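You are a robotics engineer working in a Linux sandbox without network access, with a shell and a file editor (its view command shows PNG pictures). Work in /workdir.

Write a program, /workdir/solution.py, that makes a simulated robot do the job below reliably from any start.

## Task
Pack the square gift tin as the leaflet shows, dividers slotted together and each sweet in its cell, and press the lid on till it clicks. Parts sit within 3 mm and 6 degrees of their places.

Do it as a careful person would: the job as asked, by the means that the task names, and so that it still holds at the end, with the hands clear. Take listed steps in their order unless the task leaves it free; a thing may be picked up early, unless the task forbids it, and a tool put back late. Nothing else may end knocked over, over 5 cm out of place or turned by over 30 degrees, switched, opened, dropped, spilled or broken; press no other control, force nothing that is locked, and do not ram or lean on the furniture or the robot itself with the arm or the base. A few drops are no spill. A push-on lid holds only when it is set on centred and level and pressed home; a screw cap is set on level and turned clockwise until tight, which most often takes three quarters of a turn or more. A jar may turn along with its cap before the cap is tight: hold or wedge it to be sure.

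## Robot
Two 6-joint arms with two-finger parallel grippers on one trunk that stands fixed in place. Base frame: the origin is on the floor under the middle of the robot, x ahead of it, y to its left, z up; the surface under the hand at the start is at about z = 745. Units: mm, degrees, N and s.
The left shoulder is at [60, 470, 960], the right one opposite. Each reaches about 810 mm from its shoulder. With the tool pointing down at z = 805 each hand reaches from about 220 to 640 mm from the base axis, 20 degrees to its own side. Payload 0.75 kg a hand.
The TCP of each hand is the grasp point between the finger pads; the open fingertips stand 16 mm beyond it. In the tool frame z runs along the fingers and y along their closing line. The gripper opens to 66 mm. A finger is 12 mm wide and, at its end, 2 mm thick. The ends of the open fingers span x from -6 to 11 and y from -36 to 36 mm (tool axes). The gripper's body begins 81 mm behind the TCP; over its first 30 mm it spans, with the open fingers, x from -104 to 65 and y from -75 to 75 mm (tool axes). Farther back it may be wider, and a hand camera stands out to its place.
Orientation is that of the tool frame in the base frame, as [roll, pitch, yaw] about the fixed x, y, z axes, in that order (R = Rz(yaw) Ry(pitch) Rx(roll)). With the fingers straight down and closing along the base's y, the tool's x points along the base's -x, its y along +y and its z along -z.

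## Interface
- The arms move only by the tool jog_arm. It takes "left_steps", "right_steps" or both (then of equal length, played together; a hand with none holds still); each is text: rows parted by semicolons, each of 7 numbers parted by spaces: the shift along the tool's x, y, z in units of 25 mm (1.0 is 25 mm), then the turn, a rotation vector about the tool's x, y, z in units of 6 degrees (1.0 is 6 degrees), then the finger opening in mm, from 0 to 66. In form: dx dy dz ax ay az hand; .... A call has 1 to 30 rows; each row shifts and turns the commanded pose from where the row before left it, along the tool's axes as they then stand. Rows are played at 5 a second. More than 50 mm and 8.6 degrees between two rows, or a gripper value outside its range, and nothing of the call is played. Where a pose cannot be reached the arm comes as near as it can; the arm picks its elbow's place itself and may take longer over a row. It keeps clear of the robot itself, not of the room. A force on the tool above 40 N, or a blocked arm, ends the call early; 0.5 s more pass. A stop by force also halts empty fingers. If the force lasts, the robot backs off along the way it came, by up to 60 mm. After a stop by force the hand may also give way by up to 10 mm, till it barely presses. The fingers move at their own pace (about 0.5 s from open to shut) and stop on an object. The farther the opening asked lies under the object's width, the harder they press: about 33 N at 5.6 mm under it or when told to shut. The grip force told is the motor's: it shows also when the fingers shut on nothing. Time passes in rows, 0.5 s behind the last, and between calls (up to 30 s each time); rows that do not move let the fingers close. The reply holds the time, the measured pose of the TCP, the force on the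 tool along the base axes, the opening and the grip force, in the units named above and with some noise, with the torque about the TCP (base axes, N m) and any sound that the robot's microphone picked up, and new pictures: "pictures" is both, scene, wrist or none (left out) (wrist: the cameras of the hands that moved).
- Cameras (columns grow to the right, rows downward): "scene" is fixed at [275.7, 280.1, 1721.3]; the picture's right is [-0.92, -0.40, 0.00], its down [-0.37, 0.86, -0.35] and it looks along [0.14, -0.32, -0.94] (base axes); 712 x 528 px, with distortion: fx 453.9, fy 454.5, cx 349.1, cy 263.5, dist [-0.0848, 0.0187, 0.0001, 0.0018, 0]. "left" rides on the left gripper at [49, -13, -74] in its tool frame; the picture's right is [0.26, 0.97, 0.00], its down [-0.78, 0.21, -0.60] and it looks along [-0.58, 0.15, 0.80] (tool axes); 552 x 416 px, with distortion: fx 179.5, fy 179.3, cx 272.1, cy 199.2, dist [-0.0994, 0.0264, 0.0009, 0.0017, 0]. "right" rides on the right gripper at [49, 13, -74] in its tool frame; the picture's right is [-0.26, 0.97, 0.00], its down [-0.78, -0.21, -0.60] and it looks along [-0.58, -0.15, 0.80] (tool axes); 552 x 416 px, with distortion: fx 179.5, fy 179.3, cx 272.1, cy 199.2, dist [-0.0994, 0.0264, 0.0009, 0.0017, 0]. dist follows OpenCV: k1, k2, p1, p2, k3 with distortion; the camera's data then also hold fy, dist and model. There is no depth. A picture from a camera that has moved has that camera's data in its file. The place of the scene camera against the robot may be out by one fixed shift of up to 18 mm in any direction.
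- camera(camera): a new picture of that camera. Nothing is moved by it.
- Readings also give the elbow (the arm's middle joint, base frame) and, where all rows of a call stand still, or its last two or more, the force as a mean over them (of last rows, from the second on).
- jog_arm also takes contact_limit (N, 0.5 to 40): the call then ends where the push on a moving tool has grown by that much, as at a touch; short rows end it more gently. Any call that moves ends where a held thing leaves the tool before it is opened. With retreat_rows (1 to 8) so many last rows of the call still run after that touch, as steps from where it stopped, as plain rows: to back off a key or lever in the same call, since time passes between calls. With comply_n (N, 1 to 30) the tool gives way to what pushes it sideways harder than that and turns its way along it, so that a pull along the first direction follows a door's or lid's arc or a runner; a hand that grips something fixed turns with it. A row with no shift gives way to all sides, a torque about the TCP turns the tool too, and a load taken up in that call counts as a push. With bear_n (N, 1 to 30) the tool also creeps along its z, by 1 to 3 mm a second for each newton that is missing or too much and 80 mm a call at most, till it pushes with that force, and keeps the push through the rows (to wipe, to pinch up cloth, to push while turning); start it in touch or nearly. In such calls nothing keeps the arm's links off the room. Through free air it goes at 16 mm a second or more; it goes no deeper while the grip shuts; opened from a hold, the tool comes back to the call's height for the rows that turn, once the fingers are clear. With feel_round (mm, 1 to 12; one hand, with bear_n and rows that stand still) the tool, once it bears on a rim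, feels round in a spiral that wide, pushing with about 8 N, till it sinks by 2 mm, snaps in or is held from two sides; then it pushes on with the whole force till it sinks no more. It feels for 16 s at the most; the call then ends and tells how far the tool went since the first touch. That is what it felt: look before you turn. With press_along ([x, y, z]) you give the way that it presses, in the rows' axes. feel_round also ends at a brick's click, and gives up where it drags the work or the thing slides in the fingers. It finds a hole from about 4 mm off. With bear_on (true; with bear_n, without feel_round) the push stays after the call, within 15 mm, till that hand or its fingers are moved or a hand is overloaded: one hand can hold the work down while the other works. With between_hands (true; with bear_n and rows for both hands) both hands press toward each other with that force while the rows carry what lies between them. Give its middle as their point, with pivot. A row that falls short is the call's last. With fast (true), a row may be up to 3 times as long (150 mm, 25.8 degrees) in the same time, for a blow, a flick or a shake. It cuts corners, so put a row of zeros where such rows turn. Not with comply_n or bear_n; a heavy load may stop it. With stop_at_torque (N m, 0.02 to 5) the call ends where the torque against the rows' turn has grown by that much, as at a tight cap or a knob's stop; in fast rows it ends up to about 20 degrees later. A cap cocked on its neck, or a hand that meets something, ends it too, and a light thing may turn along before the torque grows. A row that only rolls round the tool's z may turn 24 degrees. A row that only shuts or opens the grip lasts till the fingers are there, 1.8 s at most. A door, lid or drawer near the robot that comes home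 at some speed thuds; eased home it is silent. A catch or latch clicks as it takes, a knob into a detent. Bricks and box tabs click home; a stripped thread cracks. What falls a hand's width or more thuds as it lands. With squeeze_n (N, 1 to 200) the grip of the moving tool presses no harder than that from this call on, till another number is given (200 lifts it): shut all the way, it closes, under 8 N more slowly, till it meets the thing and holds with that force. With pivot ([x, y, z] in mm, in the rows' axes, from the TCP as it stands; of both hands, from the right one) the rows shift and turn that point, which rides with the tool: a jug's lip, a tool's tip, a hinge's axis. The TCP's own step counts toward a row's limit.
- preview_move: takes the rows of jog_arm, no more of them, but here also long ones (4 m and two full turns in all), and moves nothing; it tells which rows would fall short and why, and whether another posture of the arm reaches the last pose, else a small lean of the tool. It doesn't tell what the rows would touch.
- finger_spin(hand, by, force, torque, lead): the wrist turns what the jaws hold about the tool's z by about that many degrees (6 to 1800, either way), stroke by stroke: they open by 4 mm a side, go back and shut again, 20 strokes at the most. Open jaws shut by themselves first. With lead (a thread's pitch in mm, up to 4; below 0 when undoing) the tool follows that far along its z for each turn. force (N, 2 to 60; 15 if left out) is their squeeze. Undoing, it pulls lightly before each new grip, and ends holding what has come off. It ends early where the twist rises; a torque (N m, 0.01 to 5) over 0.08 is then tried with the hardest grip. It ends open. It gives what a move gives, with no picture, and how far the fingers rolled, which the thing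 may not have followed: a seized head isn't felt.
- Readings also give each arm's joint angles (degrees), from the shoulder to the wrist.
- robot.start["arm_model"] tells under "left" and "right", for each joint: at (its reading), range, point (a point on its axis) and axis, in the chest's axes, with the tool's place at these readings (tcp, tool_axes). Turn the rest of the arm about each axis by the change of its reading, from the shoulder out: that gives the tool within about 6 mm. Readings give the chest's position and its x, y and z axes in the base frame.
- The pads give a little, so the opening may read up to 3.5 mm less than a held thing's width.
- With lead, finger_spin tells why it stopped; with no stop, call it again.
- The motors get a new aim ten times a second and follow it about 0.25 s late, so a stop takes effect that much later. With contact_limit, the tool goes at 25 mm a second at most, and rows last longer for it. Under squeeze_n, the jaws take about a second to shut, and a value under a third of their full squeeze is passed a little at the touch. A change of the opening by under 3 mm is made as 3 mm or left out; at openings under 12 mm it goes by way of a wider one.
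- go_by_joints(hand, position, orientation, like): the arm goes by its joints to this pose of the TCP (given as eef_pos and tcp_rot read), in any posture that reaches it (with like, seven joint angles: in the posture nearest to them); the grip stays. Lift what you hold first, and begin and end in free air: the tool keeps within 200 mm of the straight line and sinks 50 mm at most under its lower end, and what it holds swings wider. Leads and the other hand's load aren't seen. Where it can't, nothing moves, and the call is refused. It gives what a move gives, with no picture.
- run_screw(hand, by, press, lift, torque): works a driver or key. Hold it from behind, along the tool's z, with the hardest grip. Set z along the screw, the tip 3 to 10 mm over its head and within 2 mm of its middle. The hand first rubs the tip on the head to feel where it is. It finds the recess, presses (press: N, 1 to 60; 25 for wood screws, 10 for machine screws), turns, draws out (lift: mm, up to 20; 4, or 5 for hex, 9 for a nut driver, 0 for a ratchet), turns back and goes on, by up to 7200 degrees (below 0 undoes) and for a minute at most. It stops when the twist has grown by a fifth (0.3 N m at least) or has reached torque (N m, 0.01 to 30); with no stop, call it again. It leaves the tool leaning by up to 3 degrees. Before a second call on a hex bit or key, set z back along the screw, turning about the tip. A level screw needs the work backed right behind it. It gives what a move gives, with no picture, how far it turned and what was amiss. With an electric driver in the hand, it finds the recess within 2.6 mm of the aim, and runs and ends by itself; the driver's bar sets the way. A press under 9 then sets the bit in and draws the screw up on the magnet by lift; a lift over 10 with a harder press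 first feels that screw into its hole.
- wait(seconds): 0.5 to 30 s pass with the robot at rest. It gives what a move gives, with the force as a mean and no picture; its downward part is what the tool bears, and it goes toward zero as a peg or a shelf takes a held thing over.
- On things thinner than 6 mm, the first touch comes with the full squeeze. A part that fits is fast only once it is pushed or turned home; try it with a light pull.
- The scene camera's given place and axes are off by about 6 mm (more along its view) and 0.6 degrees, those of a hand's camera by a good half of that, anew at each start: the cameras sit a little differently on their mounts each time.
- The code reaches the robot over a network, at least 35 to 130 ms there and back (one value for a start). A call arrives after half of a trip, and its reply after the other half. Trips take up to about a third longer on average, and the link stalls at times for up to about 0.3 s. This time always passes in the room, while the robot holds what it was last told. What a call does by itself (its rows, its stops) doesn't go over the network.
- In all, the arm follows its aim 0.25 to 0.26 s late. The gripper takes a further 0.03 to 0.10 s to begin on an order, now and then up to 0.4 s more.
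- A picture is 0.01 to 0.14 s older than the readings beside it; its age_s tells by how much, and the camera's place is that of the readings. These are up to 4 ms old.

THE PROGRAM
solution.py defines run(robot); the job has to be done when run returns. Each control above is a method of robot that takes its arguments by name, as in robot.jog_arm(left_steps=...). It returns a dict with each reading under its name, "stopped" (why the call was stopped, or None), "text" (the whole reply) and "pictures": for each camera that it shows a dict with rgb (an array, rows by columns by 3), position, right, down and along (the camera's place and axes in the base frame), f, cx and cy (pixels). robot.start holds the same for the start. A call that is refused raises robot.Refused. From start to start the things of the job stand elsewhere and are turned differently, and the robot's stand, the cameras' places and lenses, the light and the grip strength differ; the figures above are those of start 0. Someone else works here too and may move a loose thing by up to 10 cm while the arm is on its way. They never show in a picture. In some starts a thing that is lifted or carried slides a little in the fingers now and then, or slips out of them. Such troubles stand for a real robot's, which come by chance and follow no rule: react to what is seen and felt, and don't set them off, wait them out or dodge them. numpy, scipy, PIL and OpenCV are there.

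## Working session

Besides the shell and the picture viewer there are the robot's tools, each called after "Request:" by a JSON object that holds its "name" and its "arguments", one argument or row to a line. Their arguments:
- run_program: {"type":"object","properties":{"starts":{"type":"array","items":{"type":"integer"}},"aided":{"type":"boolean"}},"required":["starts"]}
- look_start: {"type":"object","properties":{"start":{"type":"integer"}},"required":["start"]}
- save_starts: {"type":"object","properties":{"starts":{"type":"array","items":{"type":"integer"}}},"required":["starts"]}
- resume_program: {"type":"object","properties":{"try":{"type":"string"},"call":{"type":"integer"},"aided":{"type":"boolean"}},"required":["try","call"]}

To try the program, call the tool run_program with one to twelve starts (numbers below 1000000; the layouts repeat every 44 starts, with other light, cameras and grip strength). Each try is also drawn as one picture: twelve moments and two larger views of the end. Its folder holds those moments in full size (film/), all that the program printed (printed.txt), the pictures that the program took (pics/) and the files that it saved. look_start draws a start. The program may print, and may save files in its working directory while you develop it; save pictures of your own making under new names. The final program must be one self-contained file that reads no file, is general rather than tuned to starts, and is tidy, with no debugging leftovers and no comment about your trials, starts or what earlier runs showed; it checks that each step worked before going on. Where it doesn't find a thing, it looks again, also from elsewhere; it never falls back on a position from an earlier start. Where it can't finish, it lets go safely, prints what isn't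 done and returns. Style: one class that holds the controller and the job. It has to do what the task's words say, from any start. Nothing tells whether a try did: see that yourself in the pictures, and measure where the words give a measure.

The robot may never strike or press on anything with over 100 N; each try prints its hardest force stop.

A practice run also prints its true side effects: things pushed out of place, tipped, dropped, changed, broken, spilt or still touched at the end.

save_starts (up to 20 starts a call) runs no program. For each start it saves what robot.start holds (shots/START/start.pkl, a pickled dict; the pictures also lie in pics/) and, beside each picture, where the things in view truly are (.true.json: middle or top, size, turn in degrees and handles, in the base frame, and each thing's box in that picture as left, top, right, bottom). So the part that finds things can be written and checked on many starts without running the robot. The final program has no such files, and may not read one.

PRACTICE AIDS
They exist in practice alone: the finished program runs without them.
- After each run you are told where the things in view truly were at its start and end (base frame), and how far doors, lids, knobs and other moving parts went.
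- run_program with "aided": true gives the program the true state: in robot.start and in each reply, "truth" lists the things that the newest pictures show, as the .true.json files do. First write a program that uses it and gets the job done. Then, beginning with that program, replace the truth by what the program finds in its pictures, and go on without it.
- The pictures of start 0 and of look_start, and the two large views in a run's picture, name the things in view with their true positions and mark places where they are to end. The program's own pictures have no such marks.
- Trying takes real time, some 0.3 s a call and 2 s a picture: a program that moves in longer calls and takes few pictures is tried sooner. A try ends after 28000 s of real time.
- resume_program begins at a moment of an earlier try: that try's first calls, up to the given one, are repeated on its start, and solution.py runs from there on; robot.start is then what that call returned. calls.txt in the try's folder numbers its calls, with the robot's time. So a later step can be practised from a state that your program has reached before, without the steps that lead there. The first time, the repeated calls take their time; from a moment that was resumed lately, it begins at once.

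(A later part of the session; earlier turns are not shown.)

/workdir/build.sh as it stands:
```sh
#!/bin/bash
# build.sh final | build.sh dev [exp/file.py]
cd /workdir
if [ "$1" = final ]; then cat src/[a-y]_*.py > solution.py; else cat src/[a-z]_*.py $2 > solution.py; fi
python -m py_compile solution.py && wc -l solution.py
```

```bash
cd /workdir && cat src/e_see.py
```

```text
    # --------------------------------------------------------------------- finding the things

    def park(self, side):
        pose = shift(360, SIGN[side] * 430, 1000) @ pointing_down(-SIGN[side] * 30, 5)
        if np.linalg.norm((self.tool(side) - pose)[:3, 3]) > 30:
            self.travel(side, pose)

    def look_around(self, side, spots):
        """Pictures of one spot (x, y, distance) after another."""
        for spot in spots:
            pose = lookout(side, *spot)
            if pose is not None:
                self.park(OTHER[side])
                self.travel(side, pose)
                yield self.look(side)

    def contents(self, tin, kinds=tuple(SIZE)):
        """What is in the tin, as solids."""
        return [placed(body(kind, 1.5), tin @ place) for kind, place in self.packed if kind in kinds]

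    def carried(self):
        return [placed(body(arm.load, 2), self.tool(side) @ arm.hold) for side, arm in self.arms.items() if arm.load]

    def spot_tin(self, view):
        """Measures the tin in a picture that shows most of it: where it was last, or anywhere else."""
        def guesses():
            if self.tin is not None:
                yield self.tin
            for _, pose in find("tin", view, (280, 740, -300, 300), 2, self.carried()):
                yield pose if self.tin is None else turned_like(pose, self.tin, 90)

        for guess in guesses():
            seen = fit("tin", guess, [view], (8, 8, 6, 2.5, 2.5, 3), 14, self.contents(guess) + self.carried())
            if seen.count > 90 and seen.share > 0.74:
                return seen
        return None

    def find_tin(self, side):
        near = [] if self.tin is None else [(*self.tin[:2, 3], 330)]
        spots = near + [(470, 0, 400), (470, 120, 380), (470, -120, 380), (590, 0, 380), (380, 0, 340)]
        overview = [self.look("scene")] if self.tin is None else []
        for view in itertools.chain(overview, self.look_around(side, spots)):
            seen = self.spot_tin(view)
            if seen:
                self.tin, self.tin_lost = level(seen.pose @ shift(z=TIN_TOP), TABLE), False
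                return
        raise RuntimeError("the tin is not to be seen")

    def learn(self, view, seen, stay):
        """Adds a sighting of the tin, or of the fingers if there is no stay, to the calibration."""
        doubt = np.diag(np.repeat((0.1, 0.3) if stay is None else (0.35, 0.12), 3)) ** 2
        weight = np.linalg.cholesky(inverse(inverse(seen.information + 1e-4 * np.eye(6)) + doubt)).T
        self.sightings.append(SimpleNamespace(side=view.side, joints=view.joints, pose=seen.pose, stay=stay,
                                              weight=weight, from_camera=inverse(view.pose) @ seen.pose))
        self.model = explain(self.sightings, {side: arm.given_mount for side, arm in self.arms.items()})
        self.tin = self.model.tin.get(stay, self.tin)
        for side, arm in self.arms.items():
            arm.offset, arm.mount = self.model.offset[side], self.model.mount[side]

    def find_fingers(self, side):
        """Finds how the camera sits on the hand, from the fingers in its picture."""
        self.set_fingers(side, SHOWN_GAP)
        for view in self.look_around(side, [(x, SIGN[side] * y, 330) for x, y in ((440, 300), (480, 200), (400, 100))]):
            view.hands = []
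            seen = fit("fingers", view.tool, [view], (3.5, 3.5, 3.5, 0.4, 0.4, 0.4), 20)
            if seen.share > 0.8:
                self.learn(view, seen, None)
                return
        raise RuntimeError(f"the {side} camera does not show its fingers")

    def sight_tin(self, side, count):
        """Sights the tin from so many sides; gives the evidence that its x axis runs from guide to guide."""
        arm, evidence = self.arms[side], []
        self.park(OTHER[side])
        self.set_fingers(side, 0)
        good = viewpoints(side, arm.camera, arm.mount, [("tin", self.tin, (3, 3, 3, 2, 2, 2), [], [])])
        known = [seen.joints for seen in self.sightings if seen.side == side and seen.stay == self.stay]
        for pose in varied(side, good[:len(good) // 3 + 1], count + 4, known):
            self.travel(side, pose)
            view = self.look(side)
            seen = self.spot_tin(view)
            if seen:
                self.learn(view, seen, self.stay)
                evidence.append(guide_evidence(view, seen.pose) - guide_evidence(view, seen.pose @ turn("z", 90)))
                if len(evidence) == count:
                    return sum(evidence)
        raise RuntimeError(f"the {side} camera cannot measure the tin")

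    def calibrate(self):
        """Has both cameras sight the tin, which must stay put meanwhile; lays its x axis from guide to guide."""
        self.sightings = [seen for seen in self.sightings if seen.stay != self.stay]
        self.tin_lost = True
        evidence = sum(self.sight_tin(side, count) for side, count in ((RIGHT, 3), (LEFT, 6), (RIGHT, 3)))
        if sum(seen.stay == self.stay for seen in self.model.used) < 10:
            raise RuntimeError("the sightings of the tin disagree")
        self.stay, self.tin_lost = self.stay + 1, False
        if evidence < 0:
            self.tin = self.tin @ turn("z", 90)

    def surroundings(self, kind, pose):
        """The solids that may hide a thing at this pose, and those that look like it."""
        solids = [placed(wall, self.tin) for wall in TIN_WALLS]
        solids += self.contents(self.tin, [other for other in SIZE if other != kind])
        alike = self.contents(self.tin, [kind])
        if kind in ("card", "blondie"):
            alike += [placed(body(kind, 1.5), thing.pose) for thing in self.stock(kind)
                      if not overlaps(kind, pose, thing.pose[:3, 3]) or thing.pose[2, 3] < pose[2, 3] - 12]
        if kind == "card" and apart(pose, self.tin) > 120 and pose[2, 3] < TABLE + FOOT[kind] + 4:
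            solids.append(placed(RACK, pose))
        return solids, alike

    def measure(self, kind, guess, views, spread, radius, share=0.45):
        """A thing's pose near the guess, or None if no such share of its edges bears it out."""
        solids, alike = self.surroundings(kind, guess)
        covered = kind == "blondie" and blocked(carry(guess, (0, 0, 60)), carry(guess, [(0, 0, 25)]), alike)[0]
        looks = "fallen " + kind if kind in SWEETS and tilt_of(guess) > 50 else "covered blondie" if covered else kind
        fits = [fit(looks, guess, views, spread, radius, solids, alike)]
        if kind == "card" and spread[0] > 3:
            along = lengthwise(views, fits[0].pose, alike)
            if abs(along) > 6:
                fits.insert(0, fit(kind, fits[0].pose @ shift(along), views, spread, radius, solids, alike))
        if looks == "fudge":
            across = np.take(spread, (1, 0, 2, 4, 3, 5))
            fits.append(fit(kind, guess @ turn("z", 90), views, across, radius, solids, alike))
        seen = max(fits, key=lambda result: result.count * result.share)
        count, share = (50, share + 0.15) if kind == "lid" else (12, share)
        return seen if seen.count >= count and seen.share > share else None

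    def take_stock(self, side, wanted, spots):
        """Looks from one spot after another until it has found the wanted number of each kind of thing."""
        self.forget(*wanted)
        self.set_fingers(side, 0)
        tin = [placed(body("tin", 4), self.tin)]
        for view in self.look_around(side, spots):
            x, y, _ = carry(view.tool, (0, 0, view.tool[2, 3] - TABLE))
            span = view.pose[2, 3] - TABLE
            area = (max(self.edge + 10, x - span), min(860, x + span), y - span, y + span)
            for kind, count in wanted.items():
                for score, guess in find(kind, view, area, count + 1, tin):
                    seen = self.measure(kind, guess, [view], (8 if kind == "card" else 3, 3, 1, 0.3, 0.3, 4), 7)
                    if not seen:
                        continue
                    same = [t for t in self.loose if t.kind == kind and overlaps(kind, t.pose, seen.pose[:3, 3])]
                    if all(score * seen.share > thing.merit for thing in same):
                        self.loose = [thing for thing in self.loose if not any(thing is old for old in same)]
                        notched = notches(view, seen.pose) if kind == "card" else 0.0
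                        self.loose.append(loose_thing(kind, level(seen.pose), score * seen.share, notched))
            self.loose.sort(key=lambda thing: -thing.merit)
            if all(sum(thing.merit > LOOKS[kind][1] for thing in self.stock(kind)) >= count
                   for kind, count in wanted.items()):
                break
        self.loose = [thing for kind in SIZE for thing in self.stock(kind)[:wanted.get(kind)]]

    def stock(self, kind):
        return [thing for thing in self.loose if thing.kind == kind]

    def forget(self, *kinds):
        """Has the things of these kinds looked for anew."""
        self.loose = [thing for thing in self.loose if thing.kind not in kinds]

    def measure_tin(self, views):
        """Measures the tin near its last place; gives the pictures, each placed so that it agrees with the tin."""
        solids = self.contents(self.tin) + self.carried()
        seen = views and fit("tin", level(self.tin, TABLE), views, (4, 4, 0.4, 0.15, 0.15, 2), 15, solids)
        if not seen or seen.count < 16 or seen.share < 0.62:
            self.tin_lost = True
            raise RuntimeError("the tin is not where it was")
        self.tin = seen.pose
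        for view in views if len(views) > 1 else []:
            alone = fit("tin", self.tin, [view], (0.7, 0.7, 0.5, 0.2, 0.2, 0.2), 4, solids)
            view.pose = self.tin @ inverse(alone.pose) @ view.pose
        return views

    def look_at_tin(self, *cameras):
        return self.measure_tin([self.look(camera) for camera in cameras])

    def look_into_tin(self, *sides):
        """Pictures of the tin from over each of its quarters."""
        views, (x, y) = [], self.tin[:2, 3]
        for side in sides:
            self.set_fingers(side, 48)
            views += self.look_around(side, itertools.product((x - 30, x + 70), (y - 30, y + 30), [210]))
        return self.measure_tin(views)

    def find_stray(self, kind, spot, views):
        """The pose of a sweet that is neither in stock nor packed and lies near a spot in any way, or None."""
        x, y = spot[:2, 3]
        places = [place for view in views for looks in LOOKS if looks.endswith(kind)
                  for place in find(looks, view, (x - 100, x + 100, y - 100, y + 100), 5)]
        known = [thing.pose for thing in self.loose] + [self.tin @ place for _, place in self.packed[4:]]
        middle, fits = shift(z=SIZE[kind][2] / 2), []
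        turns = [(yaw, 0) for yaw in range(0, PERIOD[kind], 30)]
        turns += itertools.product(range(0, 360 if kind == "snowball" else 180, 30), TILTS[kind])
        for _, place in sorted(places, key=lambda place: -place[0]):
            if len(fits) < 3 * len(turns) and all(apart(place, other) > 18 for other in known):
                known.append(place)
                guesses = [place @ middle @ turn("z", yaw) @ turn("y", tilt) @ inverse(middle) for yaw, tilt in turns]
                fits += [self.measure(kind, guess, views, (5, 5, 5, 10, 10, 10), 16) for guess in guesses]
        if not any(fits):
            return None
        self.best = max(filter(None, fits), key=lambda seen: seen.count * seen.share ** 3)
        pose = self.best.pose
        either_way = [pose, pose @ middle @ turn("y", 180) @ inverse(middle)]
        if kind == "fudge":
            return max(either_way, key=lambda pose: pecan_evidence(views, pose))
        return min(either_way, key=tilt_of) if kind == "blondie" else pose

    def confirm(self, side, thing):
        """Measures a loose thing from close by, and from either side if it does not show well."""
        if thing.kind == "tin":
            self.look_at_tin(side)
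            thing.pose = self.tin
            return
        here = self.tool(side)
        for aside in (0, 14, -14):
            if aside:
                self.move(side, within_reach(side, shift(z=15) @ here @ shift(y=aside)))
            view = self.look(side)
            seen = self.measure(thing.kind, thing.pose, [view], (4, 4, 0.5, 0.2, 0.2, 3), 14)
            if seen:
                break
        else:
            self.forget(thing.kind)
            raise RuntimeError(f"the {thing.kind} is not where it was")
        if aside:
            self.move(side, here)
        thing.pose, thing.inspected = level(seen.pose), True
        if thing.kind == "card":
            thing.notched = max(thing.notched, notches(view, seen.pose))

    def follow(self, side, spread, *watcher):
        """Measures the tin, unless the lid hides it, and how the held thing sits in the fingers; gives its pose."""
        arm, cameras = self.arms[side], (side, *watcher)
        self.check_hold(side)
        views = [self.look(camera) for camera in cameras] if arm.load == "lid" else self.look_at_tin(*cameras)
        guess = views[0].tool @ arm.hold
        seen = (self.measure(arm.load, guess, views, spread, 14)
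                or self.measure(arm.load, guess, views, np.multiply(spread, 2.5), 36)
                or self.measure(arm.load, guess, views, spread, 14, share=0.28))
        if not seen:
            raise RuntimeError(f"the {arm.load} does not show in the fingers")
        pose = turned_like(seen.pose, guess, PERIOD[arm.load])
        arm.hold = inverse(views[0].tool) @ pose
        return pose
```

```bash
cd /workdir && cat src/f_hand.py src/g_job.py src/y_run.py
```

```text
    # ------------------------------------------------------------------------------- handling

    def holds(self, side):
        """Whether the fingers still stand as wide as their load."""
        arm = self.arms[side]
        if arm.load and not max(0.4, HOLDS[arm.load].width - 9) < self.gap(side) < HOLDS[arm.load].width + 7:
            self.forget(arm.load)
            arm.load = None
        return bool(arm.load)

    def check_hold(self, side):
        kind = self.arms[side].load
        if not self.holds(side):
            raise RuntimeError(f"the {kind} is not in the fingers")

    def hover(self, way, thing):
        """Takes the open hand over a thing and looks at it."""
        height = cover(thing.kind) + (55 if thing.kind == "card" else 36)
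        self.park(OTHER[way.side])
        self.set_fingers(way.side, 48)
        self.travel(way.side, within_reach(way.side, shift(z=height) @ thing.pose @ way.take @ way.grip))
        self.confirm(way.side, thing)

    def pick(self, way, thing):
        """Grips a thing, looking at it again on the way down."""
        side, arm, kind, planned = way.side, self.arms[way.side], thing.kind, thing.pose

        def source():
            return turned_like(thing.pose, planned, PERIOD[kind]) @ way.take

        self.hover(way, thing)
        self.set_fingers(side, HOLDS[kind].width + (6 if in_cell(kind, thing.pose, self.tin) else HOLDS[kind].room))
        self.settle(side, shift(z=cover(kind) + 7) @ source() @ way.grip, 1.5)
        self.confirm(side, thing)
        self.settle(side, source() @ way.grip, 1.0, 10)
        self.loose = [other for other in self.loose if other is not thing]
        arm.load, arm.source = kind, source()
        if kind in SWEETS and not in_cell(kind, thing.pose, self.tin):
            self.vacant = thing.pose
        self.set_fingers(side, 0)
        arm.hold = inverse(way.grip)        # the fingers centre and straighten what they shut on
        arm.hold[::2, 3] = (inverse(self.tool(side)) @ arm.source)[::2, 3]
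        self.check_hold(side)

    def holding(self, side, pose, height=0.0):
        """The tool pose that puts the held thing so high above this pose in the tin."""
        return within_reach(side, self.tin @ shift(z=height) @ pose @ inverse(self.arms[side].hold), 20)

    def lift(self, side):
        """Raises the fingertips, and what they hold, over the tin's rim."""
        arm, here = self.arms[side], self.tool(side)
        rise = HOVER - ((here @ arm.hold)[2, 3] if arm.load else carry(here, TIP)[2])
        if rise > 4:
            self.move(side, within_reach(side, shift(z=rise) @ here), 10)

    def bring(self, side, target):
        """Lifts the held thing and carries it over its place in the tin, first drawing it back from the leaflet."""
        self.lift(side)
        self.check_hold(side)
        over = self.holding(side, target, HOVER - TABLE - target[2, 3])
        if self.tool(side)[0, 3] > over[0, 3] + 150:
            self.move(side, shift(-110) @ self.tool(side))
        self.move(side, over, 24, straight=False)

    def release(self, side, more):
        """Opens the fingers by so much and draws them up."""
        self.set_fingers(side, self.gap(side) + more)
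        self.arms[side].load = None
        self.lift(side)

    def watch(self, way, kind, doubt, heights):
        """Takes the free hand to where its camera sees a thing at these heights over its place in the tin."""
        side, arm = OTHER[way.side], self.arms[OTHER[way.side]]
        target, things = self.tin @ way.stop @ way.put, []
        for height in heights:
            pose = shift(z=height) @ target
            solids, alike = self.surroundings(kind, pose)
            things.append((kind, pose, doubt, solids + gripper(pose @ way.grip, HOLDS[kind].width), alike))
        things.append(("tin", self.tin, (3, 3, 0.3, 0.1, 0.1, 2),
                       gripper(things[0][1] @ way.grip, HOLDS[kind].width) + [placed(body(kind), things[0][1])], []))
        x, y, z = SIZE[kind]
        other = np.r_[carry(way.grip, HAND), corners((-x / 2, x / 2, -y / 2, y / 2, z))]
        swept = [carry(level(target, z) @ turn("y", tilt), other) for z in (target[2, 3], HOVER) for tilt in (-5, 5)]
        poses = viewpoints(side, arm.camera, arm.mount, things, np.concatenate(swept))
        self.set_fingers(side, 0)
        self.travel(side, poses[0])

    def offset(self, kind, place, pose):
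        """The twist by which a thing is off its place in the tin."""
        return untwist(inverse(self.tin @ place) @ turned_like(pose, self.tin @ place, PERIOD[kind]))

    def enter_card(self, way):
        """Gets a divider past the rim. It is barely shorter than the tin is wide, so one end goes in
        first and keeps pushing the wall while the other end follows."""
        side, watcher, target = way.side, OTHER[way.side], way.stop @ way.put
        end = -1 if way.grip[0, 2] >= 0 else 1

        def tilted(room, depth, tilt):
            corner = shift(end * (TIN_IN - room), 0, TIN_TOP - TIN_FLOOR - depth) @ turn("y", end * tilt)
            return self.holding(side, target @ corner @ shift(-end * SIZE["card"][0] / 2))

        self.bring(side, target @ shift(-7 * end))
        self.follow(side, (5, 0.4, 2.5, 0.1, 4, 0.3), watcher)
        self.settle(side, tilted(8, 9, 7), 2, 8)
        before = self.tin @ target
        for room in (-2.5, -5.5, -8.5):
            self.move(side, tilted(room, 8, 5), 3, learn=0)
            self.look_at_tin(side)
            if end * (inverse(before) @ self.tin @ target)[0, 3] > 1.2:
                break
        pose = self.follow(side, (2, 0.3, 2, 0.1, 3, 0.3), watcher)
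        self.arms[side].hold = self.arms[side].hold @ shift(-(inverse(self.tin @ target) @ pose)[0, 3])
        self.move(side, tilted(-4.5, 13, 1), 2, learn=0)

    def slot_card(self, way):
        """Lowers a divider into the guides, or into the slots of those that it crosses."""
        side, watcher, target = way.side, OTHER[way.side], way.stop @ way.put

        def off():
            error = self.offset("card", target, self.follow(side, (0.3, 0.3, 2, 0.1, 3, 0.3), watcher))
            self.arms[side].hold = self.arms[side].hold @ shift(-error[0])      # the walls centre it
            return error

        self.watch(way, "card", (4, 0.05, 2, 0.05, 4, 0.05), (50, 0))
        if not inside(self.tool(side) @ self.arms[side].hold, self.tin, GRID_TOP):
            self.enter_card(way)
        push = 4
        for _ in range(8):
            error = off()
            if np.all(np.abs(error[1:]) < (2.5, 2.2, 5, 3, 1.5)):
                self.move(side, shift(z=-2) @ self.tool(side), learn=0)
                self.release(side, 12)
                return
            if TIN_FLOOR + error[2] + TIN_IN * abs(math.radians(error[4])) > TIN_TOP - 3:
                raise RuntimeError("the divider hangs on the rim")
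            if error[2] > 23:
                self.settle(side, self.holding(side, target, 34), 0.9, 4)
                off()
                self.move(side, self.holding(side, target, 17), 3, learn=0)
            else:
                self.move(side, self.holding(side, target, -push), 3, learn=0)
                push = min(push + 6, 22)
        raise RuntimeError("the divider has not gone home")

    def set_sweet(self, way):
        """Lowers a sweet into its cell, but not so far that it drags one under it along, or that the
        opening fingers wedge between the dividers and lift them."""
        side, target = way.side, way.stop @ way.put

        def wedged(tool):
            return np.ptp(fingers_at(inverse(self.tin) @ tool, self.gap(side) + LET_GO, GRID_TOP), 0).max() > CELL - 4.4

        self.park(OTHER[side])
        self.bring(side, target)
        self.follow(side, (3, 1, 2.5, 1.5, 3, 3))
        self.settle(side, self.holding(side, target, 42 - target[2, 3]), 2.5, 10)
        self.follow(side, (2, 1, 1.5, 1.5, 2, 3))
        least = 3.0 if way.stop[2, 3] > TIN_FLOOR + 1 else 0.8
        air = next(air for air in itertools.count(least, 0.5) if not wedged(self.holding(side, target, air - 1)))
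        self.settle(side, self.holding(side, target, air + 4), 2, 8)
        for more in (0, 1.5, 3):
            self.settle(side, self.holding(side, target, air + more), 0.9, 3)
            if not wedged(self.tool(side)):
                break
        self.release(side, LET_GO)

    def lay_lid(self, way):
        """Lays the lid over the rim, and anew toward any side that stays up; gives the tool's pose there.

        The lid hides the tin from the hand that holds it, so the other looks whether the tin has moved.
        """
        side, target, spread, known = way.side, way.stop @ way.put, (3, 3, 4, 3, 3, 3), self.tin
        self.watch(way, "lid", spread, (30,))
        self.look_at_tin(OTHER[side])
        self.tin, self.tin_lost = level(known if apart(known, self.tin) < 5 else self.tin, TABLE), True
        self.bring(side, target)
        self.follow(side, spread)
        nudge = np.zeros(2)
        for _ in range(6):
            self.settle(side, shift(*nudge) @ self.holding(side, target, 21), 2)
            self.follow(side, spread)
            seat = shift(*nudge) @ self.holding(side, target)
            self.settle(side, shift(z=17) @ seat, 0.8)
            self.move(side, shift(z=-2) @ seat, 3, learn=0)
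            lid = self.follow(side, spread)
            if tilt_of(lid) < 1.6 and lid[2, 3] < TABLE + LID_HOME + 5:
                return seat
            nudge += np.clip(-45 * lid[:2, 2], -2.5, 2.5)
        raise RuntimeError("the lid does not go over the rim")

    def set_lid(self, way):
        """Sets the lid on centred and level, and presses harder and harder until it clicks."""
        side, self.heard = way.side, ""
        seat = self.lay_lid(way)
        inward = turn("z", bearing(side, seat[:3, 3]))
        for depth in (18, 26, 34, 44, 54):
            self.move(side, shift(*carry(inward, (-0.35 * depth, 0, -depth))) @ seat, 3, learn=0)
            if "snap" in self.heard or "click" in self.heard:
                self.move(side, self.tool(side), learn=0)
                self.release(side, 20)
                return
        raise RuntimeError("the lid does not click")

    def set_down(self, side, pose):
        """Sets what the hand holds down outside the tin."""
        target = inverse(self.tin) @ pose
        self.park(OTHER[side])
        self.bring(side, target)
        self.settle(side, self.holding(side, target, 10), 0.8)
        self.move(side, self.holding(side, target), 3, learn=0)
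        self.release(side, 10)

    def unstack(self, thing):
        """Takes the upper blondie back to the tray, to get at the one under it."""
        self.way = route(thing.kind, thing.pose, inverse(self.tin) @ self.vacant, self.tin, [])
        if self.way.cost == math.inf:
            raise RuntimeError("the tray is out of reach")
        self.pick(self.way, thing)
        self.set_down(self.way.side, self.vacant @ self.way.put)
        self.loose.append(loose_thing(thing.kind, self.vacant))

    # -------------------------------------------------------------------------------- the job

    def free_hands(self):
        return [side for side in (RIGHT, LEFT) if not self.arms[side].load]

    def recover(self, trouble):
        """Gets the hands clear after something went wrong, and finds the tin again."""
        self.reply = self.robot.wait(seconds=1)
        for side, arm in self.arms.items():
            if (not self.holds(side) or arm.load == "tin") and not arm.opening:
                self.release(side, LET_GO)
            self.lift(side)
        if self.tin_lost:
            self.find_tin(self.free_hands()[0])

    def persist(self, step, *arguments):
        """Does a step, and does it anew where something goes wrong."""
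        trouble = None
        for _ in range(7):
            try:
                if trouble:
                    self.recover(trouble)
                return step(*arguments)
            except (RuntimeError, self.robot.Refused) as error:
                trouble = error
        raise trouble

    def first_look(self):
        for side in self.arms:
            self.park(side)
        self.find_tin(RIGHT)
        for side in self.arms:
            self.find_fingers(side)

    def survey(self):
        """Finds the things round the tin, and the table's edge."""
        self.take_stock(RIGHT, {"fudge": 4, "blondie": 2}, SURVEY[RIGHT])
        self.take_stock(LEFT, {"card": 4, "lid": 1}, SURVEY[LEFT])
        self.edge = np.r_[self.obstacles(), border(self.tin, 186, 186)][:, 0].min()
        for view in self.look_around(LEFT, [(self.edge - 20, 0, 330)]):
            self.edge = table_edge(view, self.edge)

    def obstacles(self):
        points = [np.zeros((0, 3))] + [border(lid.pose, 194, 194) for lid in self.stock("lid")]
        points += [border(card.pose, 182, 24) for card in self.stock("card")]
        sweets = [thing.pose[:2, 3] for kind in ("fudge", "blondie") for thing in self.stock(kind)]
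        if sweets:
            middle, size, angle = cv2.minAreaRect(np.float32(sweets))
            self.tray = shift(*middle, TABLE) @ turn("z", angle)
            points.append(border(self.tray, size[0] + 82, size[1] + 82))
        return np.concatenate(points)

    def draw_tin(self):
        """Slides the tin by its wall to the spot where it is packed, which is chosen the first time."""
        if self.spot is None:
            spots = itertools.islice(tin_spots(self.tin, self.obstacles(), self.edge), 20)
        else:
            spots = [turned_like(self.spot, self.tin, 90)]
        for spot in spots:
            if apart(spot, self.tin) > (12 if self.spot is None else 25) or abs(yaw_of(inverse(spot) @ self.tin)) > 10:
                way = min((plan(side, "tin", self.tin, spot, self.tin) for side in self.free_hands()),
                          key=lambda way: way.cost)
                if way.cost == math.inf:
                    continue
                self.pick(way, loose_thing("tin", self.tin))
                self.move(way.side, self.holding(way.side, inverse(self.tin) @ spot @ way.put), 8)
                self.tin = spot
                self.release(way.side, 12)
            self.spot = spot
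            return

    def fetch(self, kind, place):
        """Picks up the next thing of a kind: dividers with their slots up first, then what lies in the tin."""
        def way_for(thing):
            return route(kind, thing.pose, place, self.tin, [cell for step, cell in self.to_do() if step == "snowball"])

        def rank(thing):
            return -thing.notched, not in_cell(kind, thing.pose, self.tin), -apart(thing.pose, shift(*shoulder(RIGHT)))

        if not self.stock(kind):
            self.search(kind)
        if kind == "lid":
            self.look_into_tin(LEFT)
        for thing in self.stock(kind):
            if kind == "blondie" and thing.pose[2, 3] > TABLE + place[2, 3] + 12:
                self.unstack(thing)
            if kind in ("card", "fudge") and not thing.inspected:       # slots and pecans show only from close by
                way = way_for(thing)
                if way.cost < math.inf:
                    self.hover(way, thing)
        for thing in sorted(self.stock(kind), key=rank):
            self.way = way_for(thing)
            if self.way.cost < math.inf and (thing.notched > 0.15 or len(self.packed) >= 2):
                self.pick(self.way, thing)
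                return
        self.forget(kind)
        raise RuntimeError(f"no fitting {kind} is within reach")

    def search(self, kind):
        """Looks for the things of a kind that are not packed yet: in the tin's free cells, then on the table."""
        side, found = RIGHT if kind in SWEETS else LEFT, []
        spots = SURVEY[side]
        if kind in SWEETS and self.tray is not None:
            spots = [(self.tray[0, 3] + x, self.tray[1, 3], 220) for x in (60, -30, 130)] + spots
        if kind in SWEETS:
            views = self.look_into_tin(side)
            for _, place in self.to_do()[:-1]:
                seen = self.measure(kind, self.tin @ place, views, (7, 7, 0.3, 0.3, 0.3, 20), 24)
                if seen and seen.share > 0.6 and not any(overlaps(kind, pose, seen.pose[:3, 3]) for pose in found):
                    found.append(seen.pose)
        missing = sum(step == kind for step, _ in self.to_do()) - len(found)
        if missing > 0:
            self.take_stock(side, {kind: missing}, spots)
        self.loose += [loose_thing(kind, pose) for pose in found]

    def judge(self, kind, place, pose, within):
        """Counts a thing as packed if it sits so near its place, else as loose; a divider can only ride up."""
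        off = self.offset(kind, place, pose)
        if kind == "card":
            home = off[2] + TIN_IN * abs(math.radians(off[4])) < 2 * within
        else:
            home = math.hypot(*off[:2]) < within and (kind == "snowball" or abs(off[5]) < 2 * within)
        if home:
            self.packed.append((kind, place))
        else:
            self.loose.append(loose_thing(kind, pose))

    def to_do(self):
        return [(kind, place) for kind, place in STEPS if not any(np.allclose(place, done) for _, done in self.packed)]

    def pack(self, kind, place):
        """Takes a thing to its place, and anew until it is seen to sit there."""
        count = len(self.packed)
        for attempt in range(6):
            self.draw_tin()
            if len(self.free_hands()) == 2:
                self.fetch(kind, place)
            way = self.way
            if kind in SWEETS:
                self.set_sweet(way)
                guess = self.tin @ way.stop @ turn("z", yaw_of(way.put @ inverse(way.take)))
                seen = self.measure(kind, guess, self.look_at_tin(way.side), (3, 3, 0.3, 0.3, 0.3, 4), 14)
                if not seen:
                    self.forget(kind)
                    raise RuntimeError(f"the {kind} is not in its cell")
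                self.judge(kind, place, seen.pose, (1.3 if kind == "blondie" else 1.7) + 0.2 * attempt)
            else:
                (self.slot_card if kind == "card" else self.set_lid)(way)
                self.packed.append((kind, place))
            if len(self.packed) > count:
                return
        raise RuntimeError(f"the {kind} does not come to sit in its place")

    def review(self, newest, within):
        """Looks whether all that is packed sits in its place, the newest kind of thing so near to it."""
        views = self.look_into_tin(RIGHT, LEFT)
        for kind, place in sorted(self.packed, key=lambda entry: entry[1][2, 3]):
            self.packed = [entry for entry in self.packed if entry[1] is not place]
            spread, share = ((0.3, 1, 5, 2, 2, 0.5), 0.3) if kind == "card" else ((3, 3, 0.3, 0.3, 0.3, 4), 0.45)
            seen = self.measure(kind, self.tin @ place, views, spread, 14, share)
            if seen and not (kind == "blondie" and self.stock(kind)):       # not one that lies on a loose one
                self.judge(kind, place, seen.pose, within if kind == newest else 2.6)
            else:
                self.loose.append(loose_thing(kind, seen.pose if seen else self.tin @ place))

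    def fill(self, steps):
        """Does what is left of these steps of the leaflet, far places first; tells whether anything was left."""
        count = len(self.packed)
        for kind, places in steps:
            for place in sorted(places, key=lambda place: -apart(self.tin @ place, shift(*shoulder(RIGHT)))):
                if any(place is left for _, left in self.to_do()):
                    self.persist(self.pack, kind, place)
        return len(self.packed) > count

    def withdraw(self):
        """Lets go of anything still held and takes both hands clear."""
        self.tin_lost = False
        for side in self.arms:
            if self.holds(side):
                self.set_down(side, self.arms[side].source)
        for side in self.arms:
            self.park(side)

    def finish(self):
        """Follows the leaflet; after each kind of sweet it looks the whole tin over and mends what is amiss."""
        for count in (4, 5, 6):
            for within in (2.1, 2.3, 2.6):
                if self.fill(LEAFLET[:count]):
                    self.persist(self.review, LEAFLET[count - 1][0], within)
        self.fill(LEAFLET)

    def run(self):
        try:
            for step in (self.first_look, self.calibrate, self.survey, self.draw_tin, self.calibrate):
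                self.persist(step)
            self.finish()
            print("The tin is packed and its lid has clicked.")
        except (RuntimeError, self.robot.Refused) as trouble:
            print(f"Not done: {', '.join(kind for kind, _ in self.to_do())} ({trouble}).")
        try:
            self.persist(self.withdraw)
        except (RuntimeError, self.robot.Refused) as trouble:
            print(f"The hands are not clear ({trouble}).")


def run(robot):
    TinPacker(robot).run()
```

```bash
cd /workdir && cat src/z_dev.py exp/dropper.py exp/drop1.py st.py; cat lg.sh rs.sh ed.py; sed -n 152,180p src/b_vis.py
```

```text
# ---- dev harness
import pickle, time, traceback, os
np.set_printoptions(suppress=True, linewidth=200, precision=2)
LOG = open("log.txt", "w")
def log(*a):
    print(*a, file=LOG, flush=True)
class Spy:
    def __init__(s, r): s.r = r; s.start = r.start; s.Refused = r.Refused; s.n = 0; s.truth = r.start.get("truth")
    def __getattr__(s, name):
        def f(**k):
            s.n += 1
            r = getattr(s.r, name)(**k)
            if r.get("truth"): s.truth = r["truth"]
            extra = {a: b for a, b in r.items() if a not in s.start and a != "truth" and name != "camera" and "mean" not in a and "allow a turn" not in a}
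            if extra or r.get("stopped"): log("   #%d" % s.n, name, str(extra)[:300], r.get("stopped") or "")
            return r
        return f
class Dev(TinPacker):
    views = []
    def look(s, camera):
        v = super().look(camera)
        d = dict(vars(v)); d["rgb"] = v.rgb.astype(np.uint8); d["truth"] = s.robot.truth; d["call"] = s.robot.n
        d["tag"] = "/".join(f.name for f in traceback.extract_stack()[-4:-1]); d["gap"] = s.gap(camera) if v.side else 0; d["fits"] = v.fits = []
        v.number = len(s.views); s.views.append(d); return v
    plays = []
    def play(s, side, aims, **k):
        q0 = joints_for(side, s.read(side)); a0 = joints_for(side, s.arms[side].aim); t0 = s.reply["time"]
        super().play(side, aims, **k)
        s.plays.append(dict(n=s.robot.n, side=side, q0=q0, a0=a0, aims=np.array([joints_for(side, a) for a in aims]), q1=joints_for(side, s.read(side)), load=s.arms[side].load, F=s.reply[side + "_wrist_force"], T=s.reply[side + "_wrist_torque"], dt=s.reply["time"] - t0))
    def move(s, side, pose, *a, **k):
        super().move(side, pose, *a, **k)
        log("      #%d move" % s.robot.n, side[0], carry(pose, TIP).round(1), "miss", s.miss(side).round(1), "trim", s.arms[side].trim, "F", s.reply[side + "_wrist_force"], "gap", s.gap(side))
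    def set_fingers(s, side, *a, **k):
        super().set_fingers(side, *a, **k); log("      #%d fingers" % s.robot.n, side[0], a, k, s.gap(side), s.reply[side + "_grip_force"])
    def learn(s, view, seen, stay):
        super().learn(view, seen, stay); a = s.arms[view.side]
        log("   learn", view.side, "stay", stay, "out", len(s.sightings) - len(s.model.used), a.offset, untwist(inverse(a.given_mount) @ a.mount))
    def sight_tin(s, *a):
        r = super().sight_tin(*a); log("  calibrated", a, "guides %.1f" % r, s.tin[:3, 3], "%.1f" % yaw_of(s.tin)); return r
    def take_stock(s, *a):
        super().take_stock(*a); log("  stock", [(t.kind, t.pose[:2, 3].round().tolist(), round(yaw_of(t.pose)), round(float(t.merit), 2)) for t in s.loose if t.kind in a[1]])
    def draw_tin(s):
        t = s.tin; super().draw_tin()
        if t is not s.tin: log("  drew tin", t[:2, 3], "%.1f" % yaw_of(t), "->", s.tin[:2, 3], "%.1f" % yaw_of(s.tin), "edge", s.edge)
    def snap(s, tag):
        n = s.robot.n + getattr(s, "base", 0); log("SNAP", n, tag, "t %.0f" % s.reply["time"])
        pickle.dump({k: v for k, v in vars(s).items() if k not in ("robot", "reply")}, open("snap%d.pkl" % n, "wb"))
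    def restore(s, run, n):
        vars(s).update(pickle.load(open("/workdir/runs/%s/snap%d.pkl" % (run, n), "rb"))); s.base = n
    def pack(s, kind, place):
        s.snap((kind, place[:3, 3])); super().pack(kind, place)
    def recover(s, trouble):
        log("TROUBLE", trouble); print("#%d" % s.robot.n, str(trouble).replace("; the commanded pose is now the measured one", "")); super().recover(trouble)
    def follow(s, side, *a):
        p = super().follow(side, *a); r = inverse(s.tin) @ p
        log("   follow", s.arms[side].load, "in tin", r[:3, 3], Rotation.from_matrix(r[:3, :3]).as_euler("xyz", degrees=True), "tip", carry(inverse(s.arms[side].hold), TIP)); return p
    def offset(s, kind, place, pose):
        r = super().offset(kind, place, pose); log("  OFFSET", kind, place[:3, 3], r); return r
    def pick(s, r, thing):
        kind, pose = thing.kind, thing.pose
        log("  PICK", r.side, kind, pose[:2, 3].round(), getattr(r, "stop", pose)[:2, 3].round(), "cost %.1f lean %.0f roll %.0f %.0f" % (r.cost, -np.degrees(np.arcsin(r.grip[2, 0])), np.degrees(np.arcsin(r.take[2, 1])), np.degrees(np.arcsin(r.put[2, 1]))), "yaw %.0f turn %.0f" % (yaw_of(pose @ r.take), yaw_of(r.put @ inverse(r.take))), "notch %.2f" % thing.notched)
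        super().pick(r, thing)
_fit = fit
def fit(kind, guess, views, *a, **k):
    r = _fit(kind, guess, views, *a, **k)
    log("    fit", kind, [v.number for v in views], "at", r.pose[:3, 3].round(1), "%.1f" % yaw_of(r.pose), "d", untwist(inverse(guess) @ r.pose).round(1), "n %d %.2f" % (r.count, r.share))
    for v in views: v.fits.append((kind, inverse(v.pose) @ r.pose, inverse(v.pose) @ guess))
    return r
def run(robot):
    t = time.time(); job = Dev(Spy(robot))
    try: main(job)
    except Exception: traceback.print_exc(); log(traceback.format_exc())
    finally:
        pickle.dump(job.views, open("views.pkl", "wb")); pickle.dump(job.plays, open("plays.pkl", "wb"))
        print("calls", job.robot.n, "sim %.0f real %.0f" % (job.reply["time"], time.time() - t))
def main(job): job.run()
class Dropper(Dev):
    armed = False
    def bring(s, side, target):
        if not s.armed: return super().bring(side, target)
        s.lift(side); s.carrying = True
        try: super().bring(side, target)
        finally: s.carrying = False
    carrying = False
    def play(s, side, aims, **k):
        arm = s.arms[side]
        if not (s.carrying and s.armed and arm.load and len(aims) > 5) or (len(aims) <= 9 and s.rng.random() < 0.7 and apart(aims[-1], s.tin) > 130):
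            return super().play(side, aims, **k)
        s.armed = False; n = int(s.rng.integers(1, min(len(aims) - 2, 27))); rows = []
        for i, aim in enumerate(aims[:n + 2]):
            step = untwist(inverse(arm.aim) @ aim) / (25, 25, 25, 6, 6, 6); arm.aim = aim
            rows.append(" ".join(f"{v:.5f}" for v in (*step, 0 if i < n - 1 else HOLDS[arm.load].width + 10)))
        s.reply = s.robot.jog_arm(**{side + "_steps": "; ".join(rows)})
        s.reply = s.robot.jog_arm(**{side + "_steps": "; ".join(["0 0 0 0 0 0 0"] * 6)})
        print("#%d DROP" % s.robot.n, arm.load); log("DROP", arm.load, (s.tool(side) @ arm.hold)[:3, 3])
        arm.aim, arm.goal, arm.lost_aim = s.command(side, s.joints(side)), s.tool(side), True
        raise RuntimeError("dropped")
Dev = Dropper
class Dropper(Dev):
    armed = False
    def bring(s, side, target):
        if not s.armed: return super().bring(side, target)
        s.lift(side); s.carrying = True
        try: super().bring(side, target)
        finally: s.carrying = False
    carrying = False
    def play(s, side, aims, **k):
        arm = s.arms[side]
        if not (s.carrying and s.armed and arm.load and len(aims) > 5) or (len(aims) <= 9 and s.rng.random() < 0.7 and apart(aims[-1], s.tin) > 130):
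            return super().play(side, aims, **k)
        s.armed = False; n = int(s.rng.integers(1, min(len(aims) - 2, 27))); rows = []
        for i, aim in enumerate(aims[:n + 2]):
            step = untwist(inverse(arm.aim) @ aim) / (25, 25, 25, 6, 6, 6); arm.aim = aim
            rows.append(" ".join(f"{v:.5f}" for v in (*step, 0 if i < n - 1 else HOLDS[arm.load].width + 10)))
        s.reply = s.robot.jog_arm(**{side + "_steps": "; ".join(rows)})
        s.reply = s.robot.jog_arm(**{side + "_steps": "; ".join(["0 0 0 0 0 0 0"] * 6)})
        print("#%d DROP" % s.robot.n, arm.load); log("DROP", arm.load, (s.tool(side) @ arm.hold)[:3, 3])
        arm.aim, arm.goal, arm.lost_aim = s.command(side, s.joints(side)), s.tool(side), True
        raise RuntimeError("dropped")
Dev = Dropper
def main(j):
    j.rng = np.random.default_rng(int(j.robot.start["left_eef_pos"][0] * 10))
    for step in (j.first_look, j.calibrate, j.survey, j.draw_tin, j.calibrate): j.persist(step)
    j.fill(LEAFLET[:2]); j.persist(j.search, "snowball"); drops = []
    def one(kind, place):
        j.draw_tin()
        if len(j.free_hands()) == 2: j.fetch(kind, place)
        side = j.way.side; j.armed = True; j.park(OTHER[side])
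        try: j.bring(side, j.way.stop @ j.way.put)
        except RuntimeError: pass
        spot = j.tool(side) @ j.arms[side].hold; j.arms[side].load = None; j.armed = False
        j.set_fingers(side, 48); x, y = spot[:2, 3]
        views = list(j.look_around(side, itertools.product((x - 30, x + 70), (y - 40, y + 40), [330 if kind == "lid" else 210])))
        drops.append(dict(kind=kind, spot=spot, views=[v.number for v in views], tin=j.tin, loose=[(t.kind, t.pose) for t in j.loose], packed=list(j.packed)))
        pickle.dump(drops, open("drops.pkl", "wb"))
    for i, (kind, place) in enumerate(STEPS[4:]):
        try:
            if kind == "lid" or j.rng.random() < 0.7 or (i == 1 and len(j.packed) == 4): j.persist(one, kind, place)
            else: j.persist(j.pack, kind, place)
        except RuntimeError as e: print("gave up", kind, e)
from vt import *
exec(''.join(open('src/%s.py'%n).read() for n in ('c_plan','d_ctl','e_see','f_hand','g_job')))
D=pickle.load(open('drops.pkl','rb')); ims=[]; bad=0; n=0; res={}; good=[]
for i,d in enumerate(D):
    if d['kind'] not in sys.argv[1:] and str(i) not in sys.argv[1:]: continue
    j=TinPacker.__new__(TinPacker); j.tin=d['tin']; j.packed=d['packed']; j.arms={}
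    vs=[SimpleNamespace(**{**v,'rgb':v['rgb'].astype(np.float32)}) for v in d['views']]; c=np.array(d['true']['centre'])
    oth={tuple(t['centre']):t for v in vs for t in v.truth if any(s in t['name'] for s in SWEETS) and np.linalg.norm(t['centre']-c)>5}
    j.loose=[loose_thing(k,p) for k,ps in truths(oth.values()).items() for p in ps]
    t=time.time(); p=j.find_stray(d['kind'],shift(*(d['spot'][:3,3]+c)/2),vs); n+=1; res[i]=p
    if p is None: e=None; ok=False; txt='none'
    else:
        e=carry(p,(0,0,{'fudge':12.8}.get(d['kind'],SIZE[d['kind']][2]/2)))-c; tl=d['true']['tilt']; tl=min(tl,180-tl) if d['kind']=='blondie' else tl
        ok=np.linalg.norm(e)<6 and abs(tilt_of(p)-tl)<9; txt='%.0f t%.0f/%d n%d %.2f'%(np.linalg.norm(e),tilt_of(p),tl,j.best.count,j.best.share)
        if ok: good.append([*e,tilt_of(p)-tl,j.best.count,j.best.share,time.time()-t])
    if not ok:
        bad+=1; print(i,d['kind'],d['cls'],txt,flush=True)
        for v in sorted(vs,key=lambda v:np.linalg.norm(project(v,c)-(276,130)))[:2]: ims.append(label(around(v,draw(v,[(('fallen ' if tilt_of(p)>50 else '')+d['kind'],p)] if p is not None else [],2),c,2,40),i))
np.set_printoptions(precision=2,suppress=True); g=np.array(good); print(bad,'of',n,g.mean(0),g.std(0),g.min(0))
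if ims: cv2.imwrite('v/st_%s.png'%sys.argv[1],mont(ims,8))
pickle.dump(res,open('/tmp/st_%s.pkl'%sys.argv[1],'wb'))
#!/bin/bash
# compact log
grep -v -E "fit tin|learn " /workdir/runs/$1/log.txt | sed -E 's/ trim \[[^]]*\]//; s/  +/ /g; s/\[ /[/g; s/ \]/]/g'
#!/bin/bash
# rs.sh RUN N [code]
cd /workdir; printf 'def main(j):\n    j.restore("%s", %s)\n    %s\n' $1 $2 "${3:-j.fill()}" > exp/resume.py; ./build.sh dev exp/resume.py
def sub(p,a,b):
    p='/workdir/src/'+p+'.py'; s=open(p).read(); assert s.count(a)==1,(p,a,s.count(a)); open(p,'w').write(s.replace(a,b))
def fn(p,name,new):
    """replace a whole def"""
    import re
    p='/workdir/src/'+p+'.py'; L=open(p).read().split('\n')
    i=[k for k,l in enumerate(L) if re.match(r'( {4})?def %s\('%name,l)]; assert len(i)==1,(name,i); i=i[0]
    ind=len(L[i])-len(L[i].lstrip()); j=i+1
    while j<len(L) and (not L[j].strip() or len(L[j])-len(L[j].lstrip())>ind): j+=1
    k=j
    while not L[j-1].strip(): j-=1
    open(p,'w').write('\n'.join(L[:i]+(new.strip('\n').split('\n')+L[j:] if new else L[k:])))


def fudge_edges(eye):
    """Its outline, and that of the oval pecan, which lies along its x axis."""
    ring = circle(30)
    outward = ring / PECAN / np.linalg.norm(ring / PECAN, axis=1, keepdims=True)
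    pecan = "pecan", (ring + (0, 0, 1)) * PECAN, np.cross((0, 0, 1), outward), outward
    return outline("brown", SIZE["fudge"], eye) + [pecan]


def blondie_edges(eye):
    """Its outline, and the top edges of the sides that face the eye, as these may lie in deep shade."""
    top = edge("shade", (15.3, -13.5, 17.6), (15.3, 13.5, 17.6), (1, 0, 0), 1.6)
    return outline("orange", SIZE["blondie"], eye) + square(lambda eye: [top] * int(eye[0] > 24), eye)


def finger_edges(eye):
    one = [edge("dark", (9.6, 2.2, 12.1), (13.5, 11.1, -7.5), (0.5, 1, 0.5), 2.5),
           edge("dark", (7.6, 0, 15.67), (-0.3, 0, 15.67), (0, -1, 0.5), 1.3),
           edge("dark", (-3.3, 0.57, 10), (-14.5, 3.68, -21), (-0.3, -1, 0), 4)]
    return [(kind, (points + (0, SHOWN_GAP / 2, 0)) * flip, along * flip, outward * flip)
            for kind, points, along, outward in one for flip in ((1, 1, 1), (1, -1, 1))]


EDGES = {"tin": tin_edges, "lid": lid_edges, "card": lambda eye: outline("green", SIZE["card"], eye, (4, 4, 2), 0),
         "snowball": snowball_edges, "fudge": fudge_edges, "blondie": blondie_edges, "fingers": finger_edges,
         "covered blondie": lambda eye: outline("brown", SIZE["blondie"], eye),
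         "fallen blondie": lambda eye: outline("orange", SIZE["blondie"], eye),
         "fallen fudge": lambda eye: outline("brown", SIZE["fudge"], eye), "fallen snowball": fallen_snowball_edges}
```

```bash
cd /workdir && ./build.sh dev && cat ev.py && ls runs | tail -15
```

```text
1804 solution.py
from vt import *
exec(open('src/c_plan.py').read()); exec(open('src/d_ctl.py').read().split('class ')[0])
import glob
for r in sorted(glob.glob('runs/%s*/views.pkl'%sys.argv[1]),key=lambda r:int(r.split('start')[1].split('/')[0])):
    V=pickle.load(open(r,'rb')); res={}
    for v in V:
        if not v['truth']: continue
        T=truths(v['truth'])
        if 'tin' not in T: continue
        tin=T['tin'][0]
        for t in v['truth']:
            k=[b for a,b in NM.items() if a in t['name'] and 'holder' not in t['name']]
            if not k or k[0]=='tin': continue
            k=k[0]; p=inverse(tin)@shift(*t['centre'][:2],t['foot_top_z'][0])@turn('z',t['yaw'])
            for i,(kk,pl) in enumerate(STEPS):
                if kk==k and np.linalg.norm((p-pl)[:3,3])<8: res[i]=(np.linalg.norm((p-pl)[:3,3]),0 if k=='snowball' else abs(wrap(yaw_of(p)-yaw_of(pl),180 if k in('fudge','card') else 90)),t['tilt'])
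    print(r.split('/')[1],' '.join('%s%.1f%s%s'%(STEPS[i][0][0],d,'/%d'%a if a>1 else '','t%d'%t if t else '') for i,(d,a,t) in sorted(res.items())))
026_start89
026_start91
026_start92
027_start1
027_start11
027_start15
027_start18
027_start19
027_start20
027_start26
027_start45
027_start50
027_start55
027_start59
027_start6
```

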